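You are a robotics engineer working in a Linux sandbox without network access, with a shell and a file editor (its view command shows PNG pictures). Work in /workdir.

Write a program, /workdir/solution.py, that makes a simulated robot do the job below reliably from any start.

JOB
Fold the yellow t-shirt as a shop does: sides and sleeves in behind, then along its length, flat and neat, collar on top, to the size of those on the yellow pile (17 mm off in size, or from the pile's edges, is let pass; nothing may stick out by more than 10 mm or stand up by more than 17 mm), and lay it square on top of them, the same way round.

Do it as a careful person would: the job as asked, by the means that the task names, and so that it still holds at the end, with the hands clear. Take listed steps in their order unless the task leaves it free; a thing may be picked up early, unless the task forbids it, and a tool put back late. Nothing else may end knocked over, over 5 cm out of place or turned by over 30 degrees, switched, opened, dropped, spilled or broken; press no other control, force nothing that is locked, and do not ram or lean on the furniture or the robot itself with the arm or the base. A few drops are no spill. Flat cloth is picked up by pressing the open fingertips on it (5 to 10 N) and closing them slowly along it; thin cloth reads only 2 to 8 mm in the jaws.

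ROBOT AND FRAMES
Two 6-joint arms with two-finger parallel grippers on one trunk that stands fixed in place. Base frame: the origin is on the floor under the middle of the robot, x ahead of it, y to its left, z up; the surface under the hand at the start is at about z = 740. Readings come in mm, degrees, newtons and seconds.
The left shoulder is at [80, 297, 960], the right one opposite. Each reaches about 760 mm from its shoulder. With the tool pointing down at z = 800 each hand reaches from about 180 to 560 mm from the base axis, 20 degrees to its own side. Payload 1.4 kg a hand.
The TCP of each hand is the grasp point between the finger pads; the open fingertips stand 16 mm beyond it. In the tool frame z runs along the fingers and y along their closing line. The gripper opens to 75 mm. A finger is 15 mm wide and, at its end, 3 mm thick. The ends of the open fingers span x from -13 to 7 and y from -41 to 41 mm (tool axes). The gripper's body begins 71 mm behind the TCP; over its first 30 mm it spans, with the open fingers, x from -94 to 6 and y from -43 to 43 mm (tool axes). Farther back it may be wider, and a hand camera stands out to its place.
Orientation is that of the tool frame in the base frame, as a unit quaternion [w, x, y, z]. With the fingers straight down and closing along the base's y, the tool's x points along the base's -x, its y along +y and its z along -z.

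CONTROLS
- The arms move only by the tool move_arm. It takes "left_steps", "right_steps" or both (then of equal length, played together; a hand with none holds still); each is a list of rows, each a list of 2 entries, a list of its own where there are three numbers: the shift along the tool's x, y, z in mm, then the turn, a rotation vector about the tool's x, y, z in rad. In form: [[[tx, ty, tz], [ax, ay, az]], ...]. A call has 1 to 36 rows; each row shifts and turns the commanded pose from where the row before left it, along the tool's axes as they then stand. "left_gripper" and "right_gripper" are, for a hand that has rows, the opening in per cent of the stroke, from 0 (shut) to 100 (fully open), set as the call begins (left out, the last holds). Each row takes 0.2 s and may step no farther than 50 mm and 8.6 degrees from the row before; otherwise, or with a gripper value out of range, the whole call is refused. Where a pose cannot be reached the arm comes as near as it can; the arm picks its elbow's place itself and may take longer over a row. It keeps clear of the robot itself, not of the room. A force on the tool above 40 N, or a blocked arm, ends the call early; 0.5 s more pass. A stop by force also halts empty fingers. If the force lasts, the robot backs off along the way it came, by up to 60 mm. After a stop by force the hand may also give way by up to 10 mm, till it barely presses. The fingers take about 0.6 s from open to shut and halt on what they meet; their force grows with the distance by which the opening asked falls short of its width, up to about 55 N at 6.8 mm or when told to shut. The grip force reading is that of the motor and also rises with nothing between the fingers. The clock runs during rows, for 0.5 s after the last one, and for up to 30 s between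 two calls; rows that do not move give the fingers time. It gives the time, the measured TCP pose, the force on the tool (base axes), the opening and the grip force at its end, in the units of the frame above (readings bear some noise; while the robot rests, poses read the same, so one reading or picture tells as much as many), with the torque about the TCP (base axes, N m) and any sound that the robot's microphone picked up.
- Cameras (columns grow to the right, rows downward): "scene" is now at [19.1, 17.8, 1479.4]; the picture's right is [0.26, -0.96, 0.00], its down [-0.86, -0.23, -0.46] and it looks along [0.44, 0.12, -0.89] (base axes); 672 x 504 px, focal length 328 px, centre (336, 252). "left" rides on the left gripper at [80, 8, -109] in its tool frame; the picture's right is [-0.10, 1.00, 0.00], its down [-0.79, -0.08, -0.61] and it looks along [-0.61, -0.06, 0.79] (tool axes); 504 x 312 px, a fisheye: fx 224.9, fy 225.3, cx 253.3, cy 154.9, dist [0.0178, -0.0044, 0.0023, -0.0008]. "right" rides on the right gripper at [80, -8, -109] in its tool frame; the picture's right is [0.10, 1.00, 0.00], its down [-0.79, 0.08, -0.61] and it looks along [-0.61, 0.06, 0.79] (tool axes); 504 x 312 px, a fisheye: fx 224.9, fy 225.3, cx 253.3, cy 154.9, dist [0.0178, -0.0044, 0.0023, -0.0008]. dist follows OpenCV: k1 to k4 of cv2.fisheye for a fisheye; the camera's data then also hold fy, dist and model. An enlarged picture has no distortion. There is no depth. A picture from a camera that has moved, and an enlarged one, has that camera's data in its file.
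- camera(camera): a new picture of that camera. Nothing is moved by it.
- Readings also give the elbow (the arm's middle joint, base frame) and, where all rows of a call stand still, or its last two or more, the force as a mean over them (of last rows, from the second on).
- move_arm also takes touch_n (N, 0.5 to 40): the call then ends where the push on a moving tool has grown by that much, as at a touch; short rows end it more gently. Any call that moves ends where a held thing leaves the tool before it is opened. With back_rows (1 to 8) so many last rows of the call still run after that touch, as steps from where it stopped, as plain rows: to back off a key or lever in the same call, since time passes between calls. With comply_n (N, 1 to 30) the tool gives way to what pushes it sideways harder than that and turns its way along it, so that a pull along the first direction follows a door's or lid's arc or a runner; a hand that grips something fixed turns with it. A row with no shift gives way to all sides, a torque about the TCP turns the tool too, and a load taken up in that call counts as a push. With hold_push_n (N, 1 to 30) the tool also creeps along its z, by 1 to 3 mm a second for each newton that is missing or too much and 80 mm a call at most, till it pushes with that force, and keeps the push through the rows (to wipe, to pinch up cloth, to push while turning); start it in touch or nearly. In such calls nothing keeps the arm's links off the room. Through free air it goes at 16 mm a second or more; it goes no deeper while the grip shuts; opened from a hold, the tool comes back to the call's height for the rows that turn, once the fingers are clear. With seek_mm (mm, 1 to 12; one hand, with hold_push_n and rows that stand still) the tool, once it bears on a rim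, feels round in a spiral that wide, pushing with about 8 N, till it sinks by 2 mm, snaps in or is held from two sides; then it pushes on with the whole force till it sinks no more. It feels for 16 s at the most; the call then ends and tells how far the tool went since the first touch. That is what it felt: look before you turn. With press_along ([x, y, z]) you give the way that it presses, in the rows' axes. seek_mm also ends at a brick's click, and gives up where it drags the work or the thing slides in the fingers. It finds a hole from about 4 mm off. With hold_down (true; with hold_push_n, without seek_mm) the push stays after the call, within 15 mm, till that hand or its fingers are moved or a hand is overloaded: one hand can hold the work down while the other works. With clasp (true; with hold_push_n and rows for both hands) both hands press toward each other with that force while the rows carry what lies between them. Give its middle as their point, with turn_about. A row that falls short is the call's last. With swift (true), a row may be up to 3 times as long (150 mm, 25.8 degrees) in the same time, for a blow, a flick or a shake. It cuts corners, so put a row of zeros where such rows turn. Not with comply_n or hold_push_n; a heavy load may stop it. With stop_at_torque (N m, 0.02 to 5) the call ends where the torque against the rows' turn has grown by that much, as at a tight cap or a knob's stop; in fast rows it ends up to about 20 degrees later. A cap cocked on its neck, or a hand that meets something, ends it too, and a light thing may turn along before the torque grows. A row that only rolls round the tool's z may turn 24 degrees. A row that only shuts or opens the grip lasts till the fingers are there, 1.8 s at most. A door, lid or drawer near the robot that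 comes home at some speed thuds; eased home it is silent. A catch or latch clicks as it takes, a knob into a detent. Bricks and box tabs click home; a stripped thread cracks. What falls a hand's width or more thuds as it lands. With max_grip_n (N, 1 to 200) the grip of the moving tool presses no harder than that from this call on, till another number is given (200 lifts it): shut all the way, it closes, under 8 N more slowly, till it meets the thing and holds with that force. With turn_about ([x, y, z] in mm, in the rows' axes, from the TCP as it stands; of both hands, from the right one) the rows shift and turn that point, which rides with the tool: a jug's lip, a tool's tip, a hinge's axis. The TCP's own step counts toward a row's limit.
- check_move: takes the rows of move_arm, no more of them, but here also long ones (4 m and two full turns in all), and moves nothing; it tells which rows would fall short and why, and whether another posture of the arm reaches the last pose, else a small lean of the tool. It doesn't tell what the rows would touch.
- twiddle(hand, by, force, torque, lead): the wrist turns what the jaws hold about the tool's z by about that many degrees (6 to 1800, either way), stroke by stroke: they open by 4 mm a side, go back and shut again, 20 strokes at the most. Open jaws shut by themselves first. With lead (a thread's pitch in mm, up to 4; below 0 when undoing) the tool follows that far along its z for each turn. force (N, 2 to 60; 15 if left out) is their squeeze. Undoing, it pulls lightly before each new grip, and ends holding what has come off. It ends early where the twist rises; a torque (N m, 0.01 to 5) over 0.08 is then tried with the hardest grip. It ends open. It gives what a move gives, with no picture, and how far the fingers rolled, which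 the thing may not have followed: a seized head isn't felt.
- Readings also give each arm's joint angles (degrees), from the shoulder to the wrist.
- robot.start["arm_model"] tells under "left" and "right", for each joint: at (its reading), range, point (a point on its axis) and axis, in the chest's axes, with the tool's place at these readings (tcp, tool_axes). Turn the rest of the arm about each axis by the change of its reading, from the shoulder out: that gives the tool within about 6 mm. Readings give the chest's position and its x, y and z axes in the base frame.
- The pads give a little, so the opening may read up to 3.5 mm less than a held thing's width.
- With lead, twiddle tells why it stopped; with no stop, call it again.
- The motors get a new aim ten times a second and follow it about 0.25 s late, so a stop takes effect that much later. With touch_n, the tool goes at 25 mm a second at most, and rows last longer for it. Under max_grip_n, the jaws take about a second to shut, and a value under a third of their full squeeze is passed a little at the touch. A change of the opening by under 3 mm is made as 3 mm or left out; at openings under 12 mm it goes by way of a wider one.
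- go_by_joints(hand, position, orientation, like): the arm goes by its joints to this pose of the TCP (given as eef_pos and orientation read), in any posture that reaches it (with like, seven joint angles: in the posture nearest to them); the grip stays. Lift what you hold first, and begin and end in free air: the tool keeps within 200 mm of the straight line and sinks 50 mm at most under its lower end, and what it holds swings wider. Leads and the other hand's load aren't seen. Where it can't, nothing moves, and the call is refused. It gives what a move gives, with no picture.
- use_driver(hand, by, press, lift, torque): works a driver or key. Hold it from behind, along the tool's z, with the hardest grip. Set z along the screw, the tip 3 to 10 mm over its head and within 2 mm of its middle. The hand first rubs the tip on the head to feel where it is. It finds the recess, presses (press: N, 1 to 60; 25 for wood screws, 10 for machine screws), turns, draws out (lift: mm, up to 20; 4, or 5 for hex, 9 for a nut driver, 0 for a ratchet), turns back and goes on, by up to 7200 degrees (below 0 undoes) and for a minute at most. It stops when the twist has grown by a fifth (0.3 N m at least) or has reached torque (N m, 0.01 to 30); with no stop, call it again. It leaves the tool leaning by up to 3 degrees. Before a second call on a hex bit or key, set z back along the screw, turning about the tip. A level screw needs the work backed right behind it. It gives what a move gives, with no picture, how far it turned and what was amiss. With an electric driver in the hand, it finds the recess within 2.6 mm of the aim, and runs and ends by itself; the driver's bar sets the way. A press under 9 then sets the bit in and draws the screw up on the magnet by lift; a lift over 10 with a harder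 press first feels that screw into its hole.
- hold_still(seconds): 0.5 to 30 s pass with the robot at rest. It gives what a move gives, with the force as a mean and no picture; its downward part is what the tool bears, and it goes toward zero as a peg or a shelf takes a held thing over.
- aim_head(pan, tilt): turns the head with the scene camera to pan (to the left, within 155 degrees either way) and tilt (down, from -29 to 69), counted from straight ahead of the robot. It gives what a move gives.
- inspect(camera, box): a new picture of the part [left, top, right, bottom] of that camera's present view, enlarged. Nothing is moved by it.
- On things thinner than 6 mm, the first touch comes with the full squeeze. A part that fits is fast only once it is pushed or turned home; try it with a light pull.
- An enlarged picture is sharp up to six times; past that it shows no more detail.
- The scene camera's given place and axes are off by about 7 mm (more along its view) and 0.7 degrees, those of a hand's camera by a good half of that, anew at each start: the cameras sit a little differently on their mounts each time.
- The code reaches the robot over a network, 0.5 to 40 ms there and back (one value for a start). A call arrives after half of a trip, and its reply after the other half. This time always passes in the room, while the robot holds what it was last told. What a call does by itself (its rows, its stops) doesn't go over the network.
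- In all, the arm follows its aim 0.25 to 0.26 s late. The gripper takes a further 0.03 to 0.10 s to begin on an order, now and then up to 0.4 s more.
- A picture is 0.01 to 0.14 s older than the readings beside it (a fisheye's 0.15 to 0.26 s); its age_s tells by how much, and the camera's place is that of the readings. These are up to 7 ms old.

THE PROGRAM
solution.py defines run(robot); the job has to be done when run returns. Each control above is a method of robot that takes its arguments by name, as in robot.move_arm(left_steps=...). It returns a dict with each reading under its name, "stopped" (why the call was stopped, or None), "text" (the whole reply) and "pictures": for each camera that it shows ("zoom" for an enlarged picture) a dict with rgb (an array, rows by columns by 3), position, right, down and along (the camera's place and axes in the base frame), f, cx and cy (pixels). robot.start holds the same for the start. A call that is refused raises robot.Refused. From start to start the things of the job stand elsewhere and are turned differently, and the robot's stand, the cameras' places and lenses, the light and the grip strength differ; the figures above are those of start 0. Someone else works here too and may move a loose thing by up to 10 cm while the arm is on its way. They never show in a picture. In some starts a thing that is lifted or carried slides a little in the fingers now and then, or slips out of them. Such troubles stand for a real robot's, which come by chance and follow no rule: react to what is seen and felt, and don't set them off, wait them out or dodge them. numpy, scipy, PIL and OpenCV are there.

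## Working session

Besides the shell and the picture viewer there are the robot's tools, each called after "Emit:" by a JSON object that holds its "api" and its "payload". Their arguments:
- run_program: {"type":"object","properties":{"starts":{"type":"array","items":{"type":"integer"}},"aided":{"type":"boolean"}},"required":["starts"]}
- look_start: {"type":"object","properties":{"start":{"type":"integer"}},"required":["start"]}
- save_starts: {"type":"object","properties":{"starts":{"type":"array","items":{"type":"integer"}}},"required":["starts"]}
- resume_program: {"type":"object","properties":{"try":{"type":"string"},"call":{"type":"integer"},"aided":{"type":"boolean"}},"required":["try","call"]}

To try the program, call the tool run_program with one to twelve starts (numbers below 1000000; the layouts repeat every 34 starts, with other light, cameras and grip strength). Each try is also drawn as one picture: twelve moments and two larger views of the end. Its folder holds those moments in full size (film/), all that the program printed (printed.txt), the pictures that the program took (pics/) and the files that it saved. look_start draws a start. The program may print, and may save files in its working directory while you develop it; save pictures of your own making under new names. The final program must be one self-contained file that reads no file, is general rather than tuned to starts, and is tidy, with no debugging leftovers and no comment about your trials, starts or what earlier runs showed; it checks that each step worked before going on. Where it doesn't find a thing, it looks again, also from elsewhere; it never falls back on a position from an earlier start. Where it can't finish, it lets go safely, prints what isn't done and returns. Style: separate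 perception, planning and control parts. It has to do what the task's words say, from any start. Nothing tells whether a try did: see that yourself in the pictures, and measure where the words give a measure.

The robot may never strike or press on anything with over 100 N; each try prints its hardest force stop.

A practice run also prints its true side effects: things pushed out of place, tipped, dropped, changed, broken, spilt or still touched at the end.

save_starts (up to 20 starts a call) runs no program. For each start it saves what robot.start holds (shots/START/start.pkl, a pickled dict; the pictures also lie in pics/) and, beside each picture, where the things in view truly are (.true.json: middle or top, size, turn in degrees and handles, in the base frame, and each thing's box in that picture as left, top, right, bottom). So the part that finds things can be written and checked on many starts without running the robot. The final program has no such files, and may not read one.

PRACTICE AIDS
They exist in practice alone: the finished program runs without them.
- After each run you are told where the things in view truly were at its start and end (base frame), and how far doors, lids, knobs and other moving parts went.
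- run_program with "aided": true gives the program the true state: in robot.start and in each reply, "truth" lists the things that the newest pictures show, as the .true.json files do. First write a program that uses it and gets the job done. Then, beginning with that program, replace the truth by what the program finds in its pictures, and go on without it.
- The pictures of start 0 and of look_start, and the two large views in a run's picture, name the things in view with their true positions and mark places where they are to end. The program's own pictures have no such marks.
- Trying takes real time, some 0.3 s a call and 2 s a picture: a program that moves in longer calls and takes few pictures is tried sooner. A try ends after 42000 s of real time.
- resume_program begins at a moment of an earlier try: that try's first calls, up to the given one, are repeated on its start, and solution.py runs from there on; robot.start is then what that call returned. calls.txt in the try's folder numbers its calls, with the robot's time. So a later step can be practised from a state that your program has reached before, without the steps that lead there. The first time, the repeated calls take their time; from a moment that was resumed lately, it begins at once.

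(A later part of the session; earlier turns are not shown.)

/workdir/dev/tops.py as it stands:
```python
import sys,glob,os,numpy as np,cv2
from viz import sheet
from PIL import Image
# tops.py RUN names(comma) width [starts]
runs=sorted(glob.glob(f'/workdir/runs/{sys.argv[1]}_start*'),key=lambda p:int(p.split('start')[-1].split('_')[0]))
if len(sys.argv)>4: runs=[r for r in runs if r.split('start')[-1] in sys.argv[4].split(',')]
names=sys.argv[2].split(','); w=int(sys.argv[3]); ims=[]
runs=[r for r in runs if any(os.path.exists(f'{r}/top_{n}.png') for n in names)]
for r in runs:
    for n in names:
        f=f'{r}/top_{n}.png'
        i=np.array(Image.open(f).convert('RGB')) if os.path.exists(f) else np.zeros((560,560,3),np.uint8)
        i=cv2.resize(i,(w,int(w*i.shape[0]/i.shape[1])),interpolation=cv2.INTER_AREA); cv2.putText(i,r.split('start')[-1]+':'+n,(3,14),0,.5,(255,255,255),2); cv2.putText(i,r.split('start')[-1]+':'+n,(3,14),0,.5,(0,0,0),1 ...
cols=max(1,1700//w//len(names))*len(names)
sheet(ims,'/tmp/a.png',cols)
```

View /tmp/a.png

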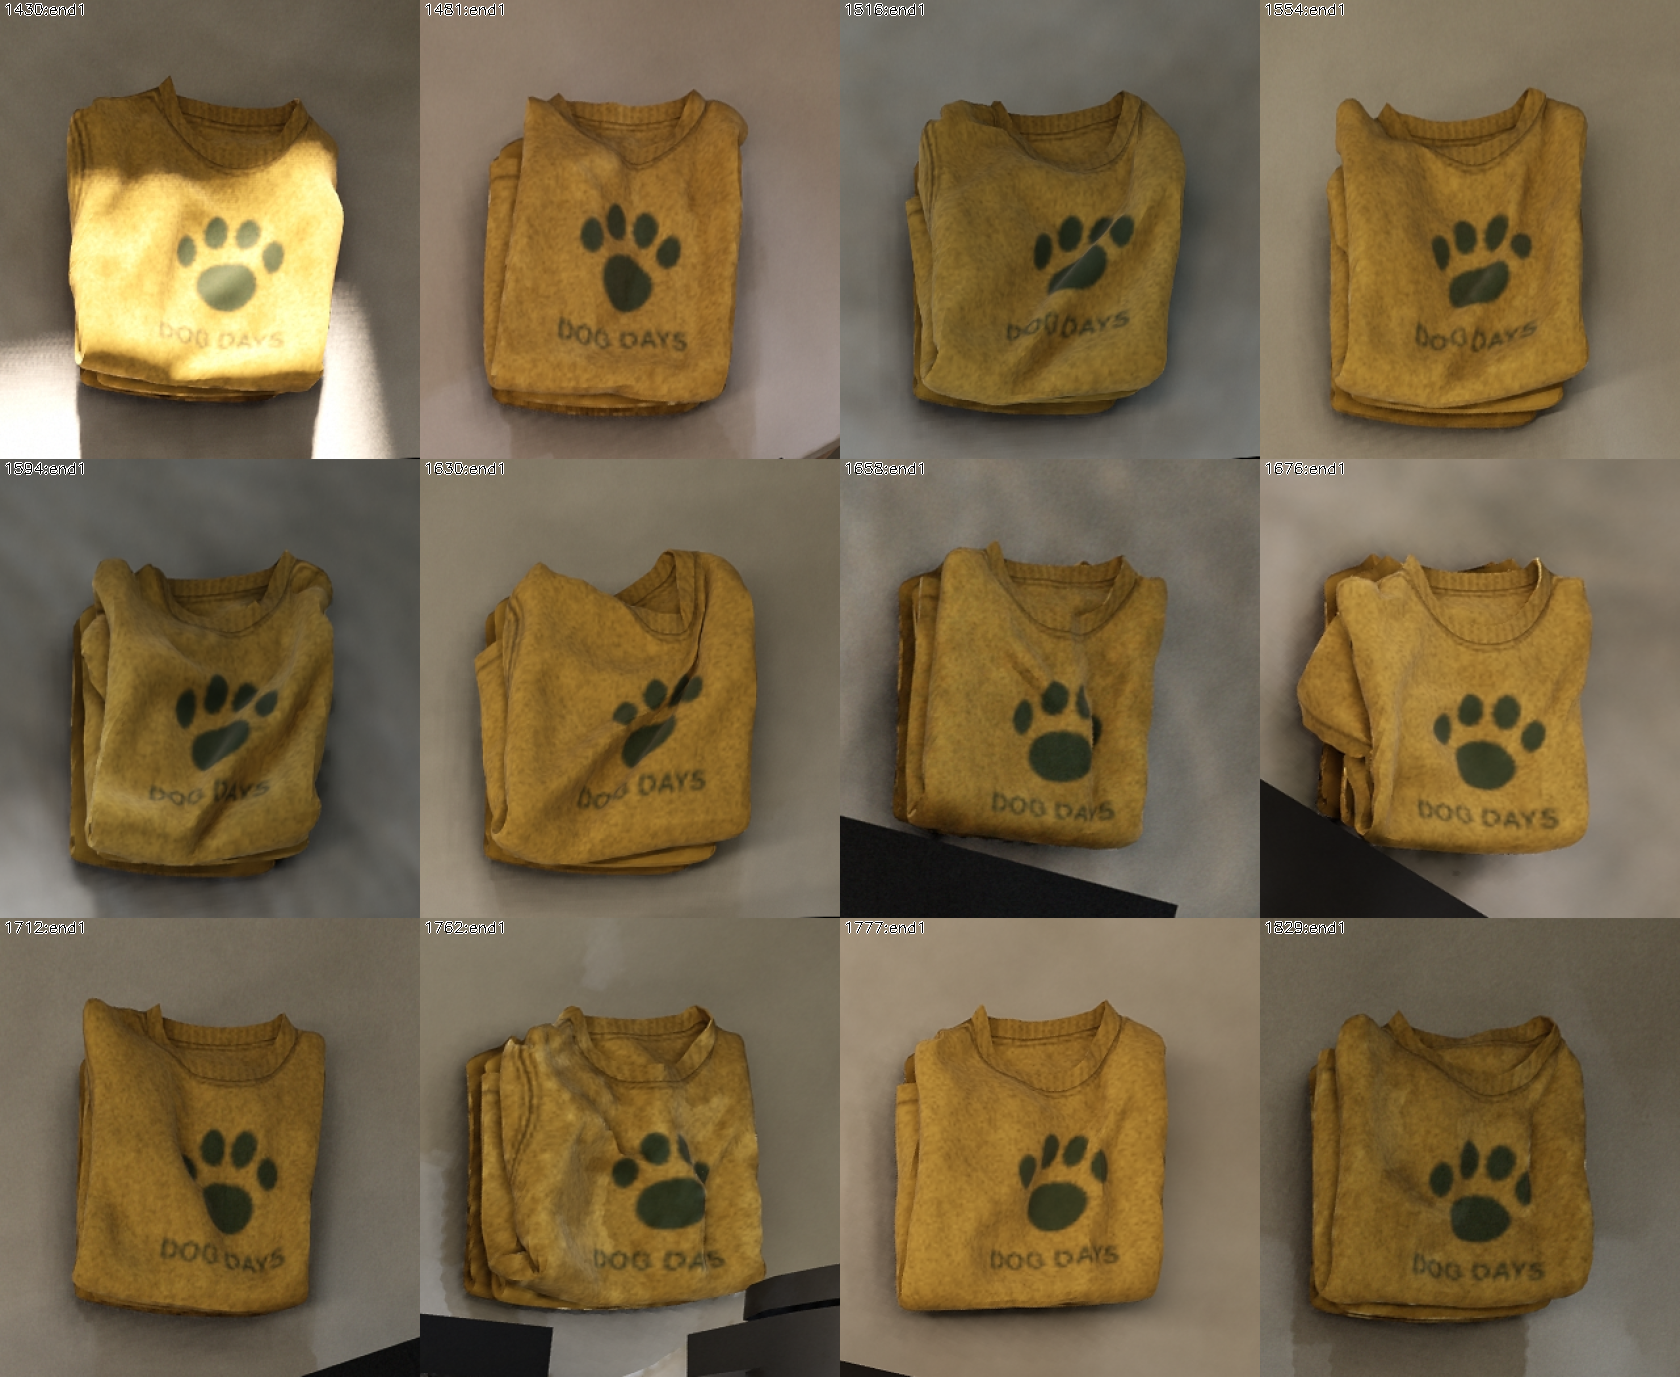

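```bash
cd /workdir/dev; python3 tops.py 031 packet1 280; cp /tmp/a.png /tmp/b.png; python3 tops.py 030 packet1 280; python3 - <<'EOF'
from PIL import Image
a,b=Image.open('/tmp/a.png'),Image.open('/tmp/b.png')
c=Image.new('RGB',(a.width,a.height+b.height)); c.paste(b,(0,0)); c.paste(a,(0,b.height)); c.save('/tmp/c.png')
EOF
cd /workdir/runs; for d in $(ls -d 031_start*); do echo "== $d"; grep -E "landed|MISSED|^open|^folded on|^folded:" $d/log.txt | sed -E 's/array//g; s/ +/ /g; s/, /,/g; s/\(\(\[/[/g; s/'"'"'//g' | awk '/^folded:/{print; exit} {print}' | sed -E 's/^(open|folded on one side): shift.*share/\1 share/; s/strain.*//; s/: at .* left \[/ left [/' | cut -c1-250; done
```

```text
== 031_start1430
open share 1.00 
 landed {left: [ 1.6,-0.6,2.4]),3.4,11.3),right: [ 5.4,5.5,-2.2]),2.5,8.9)}
open share 0.98 
 landed {left: [-4.8,-0.1,-0.6]),3.4,11.1),right: [ 3. ,-1. ,-0.5]),2.9,9.6)}
folded on one side share 1.00 
 landed {left: [ 5.9,-0.7,-5. ]),2.1,9.9),right: [ 2.9,-3.9,-0.6]),2.1,10.9)}
folded on both sides left [95. 91. 92. 91. 92. 92. 92. 92. 93.] right [-93. -91. -91. -92. -93. -94. -92. -92. -91.] end 437 width 184 [413. 424. 439. 431. 428. 426. 426. 429. 436. 425.]
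 landed {left: [ 7. ,4.8,-6.4]),3.6,11.2),right: [4.7,3.1,0.8]),4.2,6.8)}
folded left [ 92. 96. 98. 100. 97. 94. 93. 94. 84.] right [-94. -98. -97. -96. -95. -94. -93. -96. -95.] end 223 width 191 [214. 218. 226. 218. 214. 213. 214. 219. 216. 221.]
== 031_start1481
open share 1.00 
 landed {left: [ 0.4,-1.2,2.1]),3.4,9.4),right: [-5.1,-0.1,-1.1]),2.6,10.0)}
open share 0.99 
 landed {left: [-6.9,-1.8,0.6]),3.5,12.6),right: [1. ,2. ,0.8]),3.4,9.9)}
folded on one side share 0.99 
 landed {left: [ 2.2,3.6,-4.5]),2.7,9.7),right: [ 6.5,-1.5,-2. ]),2.4,12.7)}
folded on both sides left [94. 91. 92. 93. 91. 90. 88. 86. 86.] right [-90. -92. -93. -91. -91. -91. -87. -87. -86.] end 433 width 181 [375. 426. 431. 422. 420. 420. 421. 426. 431. 422.]
 landed {left: [ 8.4,6. ,-2.8]),2.9,7.8),right: [ 6.4,6.4,-1.7]),4.3,8.9)}
folded left [90. 91. 93. 93. 94. 93. 92. 92. 71.] right [-90. -93. -92. -93. -93. -91. -93. -93. -76.] end 238 width 184 [173. 233. 235. 238. 229. 225. 215. 224. 220. 215.]
== 031_start1516
open share 1.00 
 landed {left: [0.3,0.9,1.3]),3.4,13.5),right: [-2.7,-3.8,-3.7]),2.3,6.9)}
open share 0.98 
 landed {left: [-12.3,-3.7,-2.5]),3.0,11.7),right: [ 4.7,1.8,-6. ]),2.7,8.7)}
folded on one side share 0.98 
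 landed {left: [ 5.2,-1.1,-3.5]),2.7,9.3),right: [ 0.7,-7. ,-5. ]),2.3,9.5)}
folded on both sides left [80. 84. 88. 90. 90. 91. 92. 90. 89.] right [-82. -88. -89. -89. -89. -88. -88. -91. -94.] end 431 width 178 [406. 417. 429. 424. 420. 421. 421. 425. 431. 419.]
 landed {left: [14.4,13.5,-4.5]),3.8,10.3),right: [11.8,5.7,-4.4]),3.8,10.3)}
folded left [92. 93. 93. 93. 91. 91. 90. 88. 93.] right [-89. -95. -92. -92. -91. -90. -86. -92. -93.] end 237 width 184 [217. 230. 237. 227. 224. 222. 223. 227. 231. 231.]
== 031_start1554
open share 1.00 
 landed {left: [-1.1,0.8,-0.1]),3.1,11.5),right: [-0.8,2.1,-0.4]),2.7,9.6)}
open share 0.99 
 landed {left: [-5.6,-1.3,0.1]),3.1,12.8),right: [-0.3,1.5,-1.2]),3.1,9.2)}
folded on one side share 1.00 
 landed {left: [ 1.4,-0.2,-3.1]),3.1,8.8),right: [ 4.2,2.6,-0.2]),2.0,8.2)}
folded on both sides left [91. 89. 90. 90. 90. 91. 90. 89. 89.] right [-88. -89. -90. -90. -93. -90. -88. -88. -90.] end 438 width 179 [420. 429. 434. 430. 427. 428. 430. 434. 434. 424.]
 landed {left: [14.5,9.7,-5.6]),3.1,10.7),right: [15.5,3.9,-3.6]),3.7,11.7)}
folded left [92. 92. 91. 90. 88. 89. 89. 90. 87.] right [-81. -93. -90. -91. -89. -89. -89. -90. -87.] end 232 width 180 [221. 225. 229. 229. 223. 219. 218. 219. 223. 227.]
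== 031_start1594
open share 1.00 
 landed {left: [-8.6,-1. ,-0.3]),3.3,10.2),right: [-3.9,0.1,-3.4]),3.0,7.5)}
open share 0.99 
 landed {left: [-6.3,-4.6,-0.3]),3.3,11.5),right: [ 5.9,2.8,-3.9]),3.3,7.9)}
folded on one side share 1.00 
 landed {left: [10.7,2.6,-5.6]),2.6,7.7),right: [ 2. ,-7.7,-5.6]),3.3,8.6)}
folded on both sides left [84. 85. 86. 87. 88. 88. 87. 85. 86.] right [-88. -86. -88. -87. -86. -86. -85. -86. -88.] end 429 width 173 [414. 422. 427. 420. 417. 415. 417. 419. 426. 412.]
 landed {left: [ 7.6,9.2,-4. ]),3.3,11.2),right: [11.3,4.6,-5. ]),5.2,9.7)}
folded left [86. 89. 87. 85. 84. 84. 87. 90. 78.] right [-79. -89. -86. -86. -86. -86. -85. -85. -82.] end 234 width 172 [167. 225. 236. 223. 216. 213. 213. 216. 226. 231.]
== 031_start1630
open share 1.00 
 landed {left: [-2.7,-3.1,1.7]),4.0,2.4),right: [5.8,6. ,1.4]),2.6,0.5)}
open share 0.98 
 landed {left: [-4.5,-2.9,-0.3]),3.3,9.9),right: [-2.,2.,1.]),3.3,8.8)}
folded on one side share 0.99 
 landed {left: [ 2.8,-0.4,-3.1]),3.0,8.4),right: [ 4.3,-1.8,-1.7]),2.6,9.6)}
folded on both sides left [86. 87. 89. 90. 92. 92. 90. 91. 93.] right [-87. -89. -89. -89. -91. -90. -90. -92. -95.] end 440 width 181 [415. 426. 437. 431. 429. 429. 430. 434. 440. 425.]
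 landed {left: [13.3,6.9,-3.7]),3.0,11.0),right: [11. ,6.5,-0.9]),4.0,10.9)}
folded left [98. 98. 98. 96. 95. 93. 91. 91. 84.] right [ -65. -100. -97. -95. -94. -92. -91. -91. -92.] end 237 width 189 [221. 229. 235. 236. 216. 203. 200. 214. 210. 221.]
== 031_start1658
open share 1.00 
 landed {left: [ 1.5,-5.6,0.9]),3.0,8.8),right: [-0.3,2.6,0. ]),3.1,9.6)}
open share 0.90 
 landed {left: [-1.3,1.9,0.7]),3.4,9.6),right: [ 2.7,-0.1,0.5]),3.2,9.1)}
folded on one side share 1.00 
 landed {left: [ 5.3,-3.2,-3.9]),3.4,10.6),right: [ 3.4,-3.8,-0.3]),2.3,9.7)}
folded on both sides left [76. 79. 86. 86. 86. 88. 88. 86. 86.] right [-83. -82. -85. -89. -88. -87. -85. -86. -87.] end 440 width 173 [412. 421. 433. 426. 426. 426. 430. 435. 440. 430.]
 landed {left: [ 9.7,5.4,-0.1]),3.5,11.2),right: [ 4.1,1.4,-5.1]),3.9,9.6)}
folded left [89. 90. 90. 90. 89. 87. 85. 85. 86.] right [-95. -91. -89. -88. -88. -87. -86. -84. -84.] end 230 width 176 [188. 228. 225. 218. 207. 206. 197. 217. 216. 218.]
== 031_start1676
open share 1.00 
 landed {left: [-3.4,-2.9,-1.4]),3.7,8.1),right: [-0.3,5.6,2.2]),2.6,10.8)}
open share 0.91 
 landed {left: [-4.2,1.9,-1.3]),3.0,12.4),right: [ 1.8,-0.1,0. ]),3.0,7.3)}
folded on one side share 1.00 
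 landed {left: [-0.2,-1.8,-4.5]),2.2,9.6),right: [ 2.8,-4.8,-0.8]),2.2,11.0)}
folded on both sides left [84. 88. 92. 93. 93. 91. 89. 84. 86.] right [-96. -95. -93. -91. -89. -87. -85. -88. -91.] end 442 width 180 [420. 429. 442. 434. 430. 428. 432. 436. 442. 428.]
 landed {left: [14.4,6.2,-3.8]),4.1,8.9),right: [ 9.7,6.1,-1.1]),4.1,10.8)}
folded left [ 60. 94. 92. 88. 86. 97. 106. 111. 93.] right [ -86. -89. -91. -96. -98. -102. -105. -107. -101.] end 235 width 191 [213. 211. 204. 204. 209. 213. 227. 224. 228. 234.]
== 031_start1712
open share 1.00 
 landed {left: [-1. ,-2.9,0.3]),1.9,10.4),right: [-2.5,-0.5,0.1]),2.5,10.1)}
 MISSED [left]
 landed {left: [ 4.1,-6.8,0.7]),2.2,8.5)}
 MISSED [left]
 landed {left: [ 7.9,-8.3,0.8]),2.4,10.4)}
open share 0.84 
 landed {left: [-5.6,-0.7,-0.4]),3.1,12.4),right: [ 0.8,0.2,-0.3]),3.1,8.8)}
folded on one side share 0.98 
 landed {left: [ 3.3,-2.7,-3.9]),2.7,8.8),right: [ 2.3,-7.3,-2.3]),2.9,11.2)}
folded on both sides left [77. 78. 81. 83. 86. 86. 86. 85. 90.] right [-86. -84. -79. -82. -84. -84. -85. -88. -90.] end 433 width 169 [404. 416. 429. 426. 422. 420. 421. 425. 431. 428.]
 landed {left: [12.9,9.8,-2.2]),4.0,11.8),right: [-0.2,-9.7,-8.3]),3.4,9.6)}
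folded left [82. 86. 87. 87. 86. 85. 85. 85. 92.] right [-90. -87. -86. -86. -85. -85. -86. -85. -84.] end 234 width 172 [184. 222. 224. 223. 218. 214. 213. 213. 235. 234.]
== 031_start1762
open share 1.00 
 landed {left: [ 1.9,-4.6,-0.9]),2.2,9.4),right: [ 1.4,1.4,-0.8]),2.0,10.4)}
 MISSED [left]
 landed {left: [ 8.3,-9.2,-0.5]),3.2,9.2)}
open share 0.97 
 landed {left: [-8.6,-2.6,-0.9]),2.7,12.8),right: [ 5.1,0.5,-1.5]),2.9,9.6)}
folded on one side share 1.00 
 landed {left: [ 5.5,-0.6,-2.1]),2.3,9.5),right: [-0.7,-4.6,-3.8]),2.3,10.1)}
folded on both sides left [93. 89. 89. 90. 91. 89. 91. 92. 95.] right [-91. -85. -90. -91. -92. -91. -90. -92. -94.] end 427 width 181 [396. 407. 420. 421. 416. 416. 416. 419. 426. 420.]
 landed {left: [ 8.1,3.7,-5. ]),3.2,10.3),right: [13.1,4.3,-2.3]),3.8,10.9)}
folded left [63. 95. 95. 94. 94. 92. 92. 92. 79.] right [-94. -97. -94. -92. -92. -93. -93. -95. -88.] end 225 width 186 [215. 215. 225. 191. 198. 199. 221. 217. 213. 214.]
== 031_start1777
open share 1.00 
 landed {left: [ 4.2,-2.2,-2.3]),1.9,11.4),right: [2.6,4.3,0.2]),2.4,10.9)}
 MISSED [left]
 landed {left: [-2.9,1.7,-1.2]),2.8,4.1)}
open share 1.00 
 landed {left: [-6. ,0.1,-1.2]),3.4,11.3),right: [ 5.6,1.9,-4.8]),2.9,9.2)}
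folded on one side share 1.00 
 landed {left: [ 6.7,1.5,-5.6]),3.1,7.9),right: [-0.2,-9. ,-5.8]),2.8,8.4)}
folded on both sides left [88. 86. 88. 89. 89. 89. 88. 87. 89.] right [-82. -87. -86. -90. -92. -90. -88. -88. -88.] end 429 width 176 [389. 412. 427. 422. 419. 417. 418. 422. 430. 421.]
 landed {left: [13.5,9.4,-4.4]),3.5,10.1),right: [14.3,6.5,-3.9]),4.4,9.3)}
folded left [94. 93. 91. 90. 88. 87. 85. 85. 85.] right [-88. -93. -92. -90. -89. -86. -84. -85. -82.] end 233 width 177 [208. 228. 231. 225. 214. 212. 211. 222. 211. 207.]
== 031_start1829
open share 1.00 
 landed {left: [3.1,0.1,0.5]),3.3,8.6),right: [-0.7,2.5,0.9]),2.2,10.2)}
open share 0.98 
 landed {left: [-4.8,0.1,-0.3]),3.3,12.6),right: [ 3.1,0.7,-2. ]),3.1,9.5)}
folded on one side share 0.98 
 landed {left: [ 3.5,-2.3,-2.6]),2.9,9.1),right: [ 3.2,-4.8,-1.2]),2.4,10.3)}
folded on both sides left [89. 86. 88. 89. 88. 88. 88. 89. 90.] right [-89. -88. -87. -88. -89. -89. -88. -89. -89.] end 442 width 176 [420. 429. 443. 435. 431. 427. 427. 429. 433. 427.]
 landed {left: [18.2,8.7,-5.6]),2.2,13.2),right: [12.7,4.4,-3.8]),4.4,11.3)}
folded left [96. 97. 95. 92. 89. 90. 90. 90. 88.] right [-87. -95. -94. -93. -93. -91. -90. -88. -85.] end 231 width 182 [191. 218. 223. 225. 214. 208. 204. 205. 218. 232.]
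```

View /tmp/c.png

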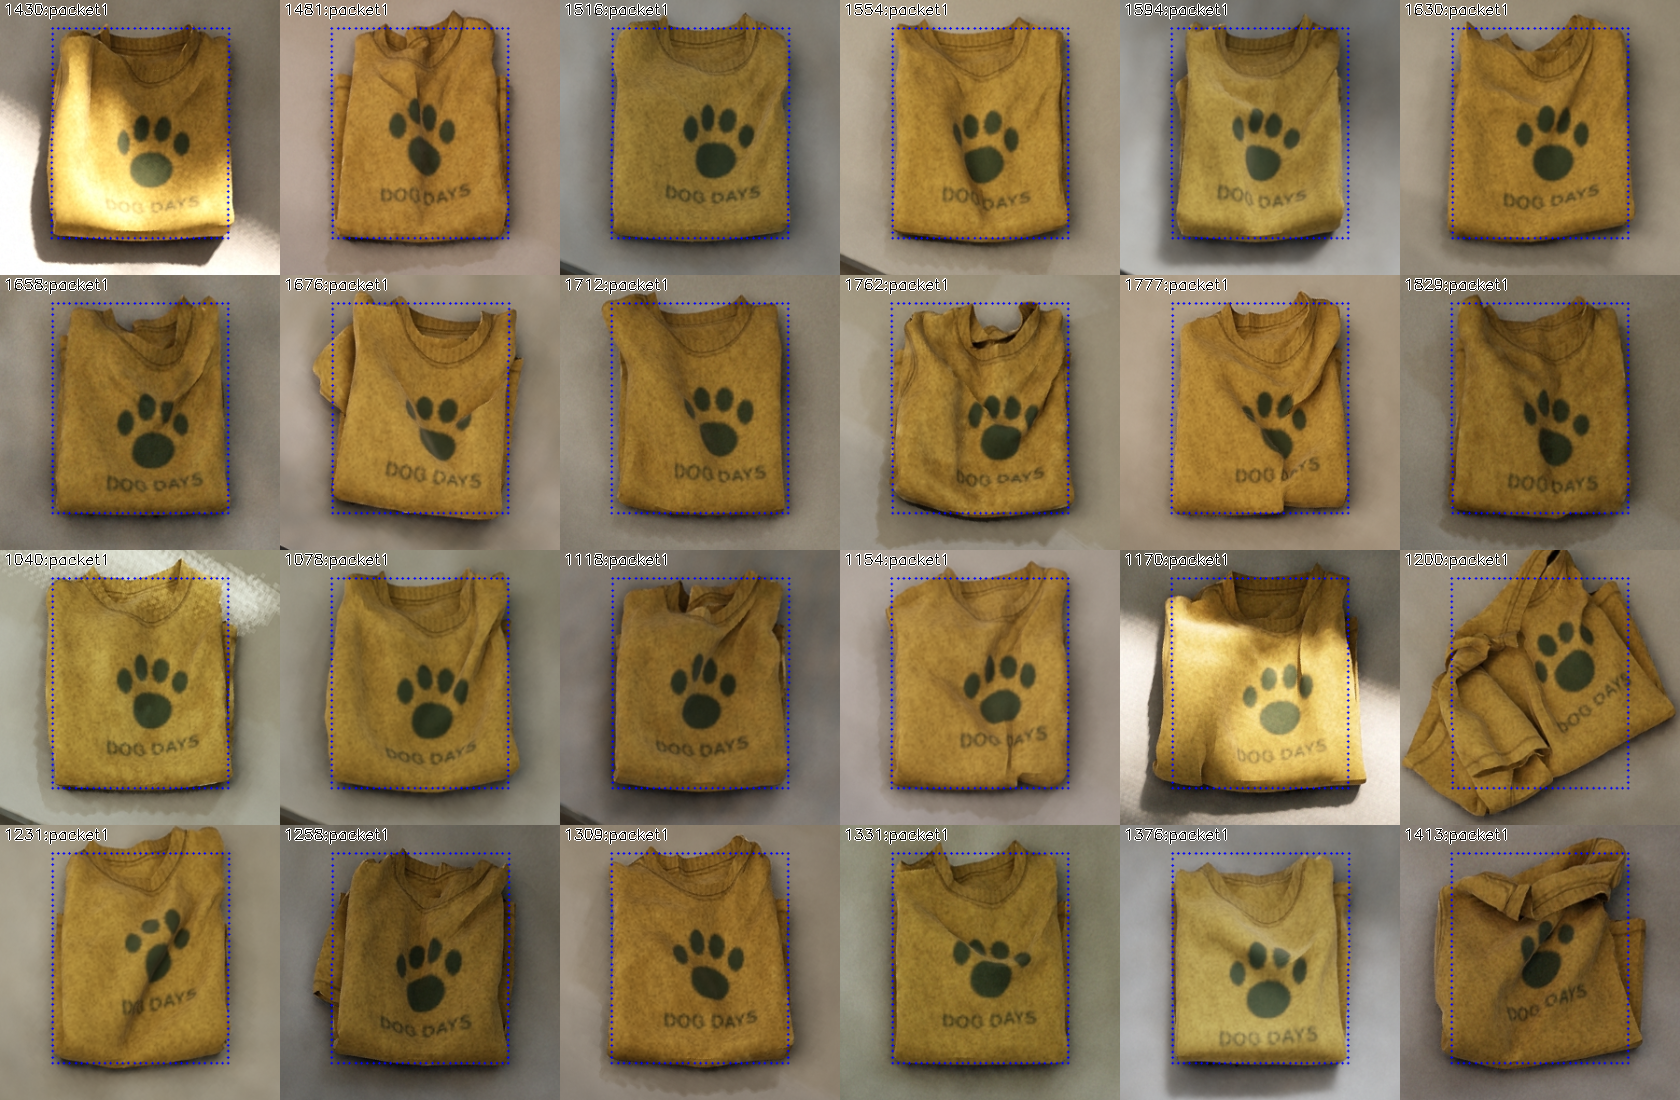

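```bash
cd /workdir; ls; ls dev; wc -l dev/f*.py solution.py
```

```text
__pycache__
dev
pics
runs
shots
solution.py
start0
base.py
coll.pkl
ctl.py
ctl0.py
ctl1.py
d0.py
d1.py
d2.py
d3.py
d4.py
dbg.py
dbg2.py
ends.py
f1.py
f1_030.py
f2.py
f3.py
f3_030.py
f3_old.py
f4.py
f4_030.py
f5.py
f5_030.py
fake.py
fake2.py
fit1.py
fit2.py
fit3.py
fit4.py
fit5.py
fit6.py
fit7.py
fit8.py
fit9.py
head.py
job0.py
job1.py
job10.py
job11.py
job2.py
job3.py
job4.py
job5.py
job6.py
job7.py
job8.py
job9.py
kin.py
kin0.py
kin1.py
kin2.py
kin3.py
lib.py
mk.sh
mkf.sh
off.py
p10.py
p11.py
p12.py
p13.py
p14.py
p15.py
p16.py
p17.py
p18.py
p19.py
p2.py
p20.py
p3.py
p4.py
p5.py
p6.py
p7.py
p8.py
p9.py
p9a.py
per.py
per2.py
per3.py
pk.py
probe1.py
reach.py
sheet.py
stereo.py
t1.py
t10.py
t11.py
t12.py
t13.py
t14.py
t15.py
t16.py
t17.py
t18.py
t19.py
t2.py
t20.py
t21.py
t22.py
t23.py
t24.py
t25.py
t26.py
t27.py
t28.py
t3.py
t30.py
t31.py
t32.py
t33.py
t34.py
t35.py
t36.py
t37.py
t38.py
t39.py
t4.py
t40.py
t41.py
t42.py
t43.py
t44.py
t45.py
t46.py
t47.py
t48.py
t49.py
t5.py
t50.py
t51.py
t6.py
t7.py
t8.py
t9.py
tl.sh
tops.py
u1.py
u2.py
u3.py
u4.py
u5.py
u6.py
viz.py
zs.py
   651 dev/f1.py
   651 dev/f1_030.py
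   202 dev/f2.py
   518 dev/f3.py
   504 dev/f3_030.py
   160 dev/f3_old.py
   476 dev/f4.py
   477 dev/f4_030.py
   181 dev/f5.py
   180 dev/f5_030.py
    54 dev/fake.py
    75 dev/fake2.py
    25 dev/fit1.py
    26 dev/fit2.py
    22 dev/fit3.py
    14 dev/fit4.py
    21 dev/fit5.py
    30 dev/fit6.py
    23 dev/fit7.py
    18 dev/fit8.py
    22 dev/fit9.py
  2103 solution.py
  6433 total
```

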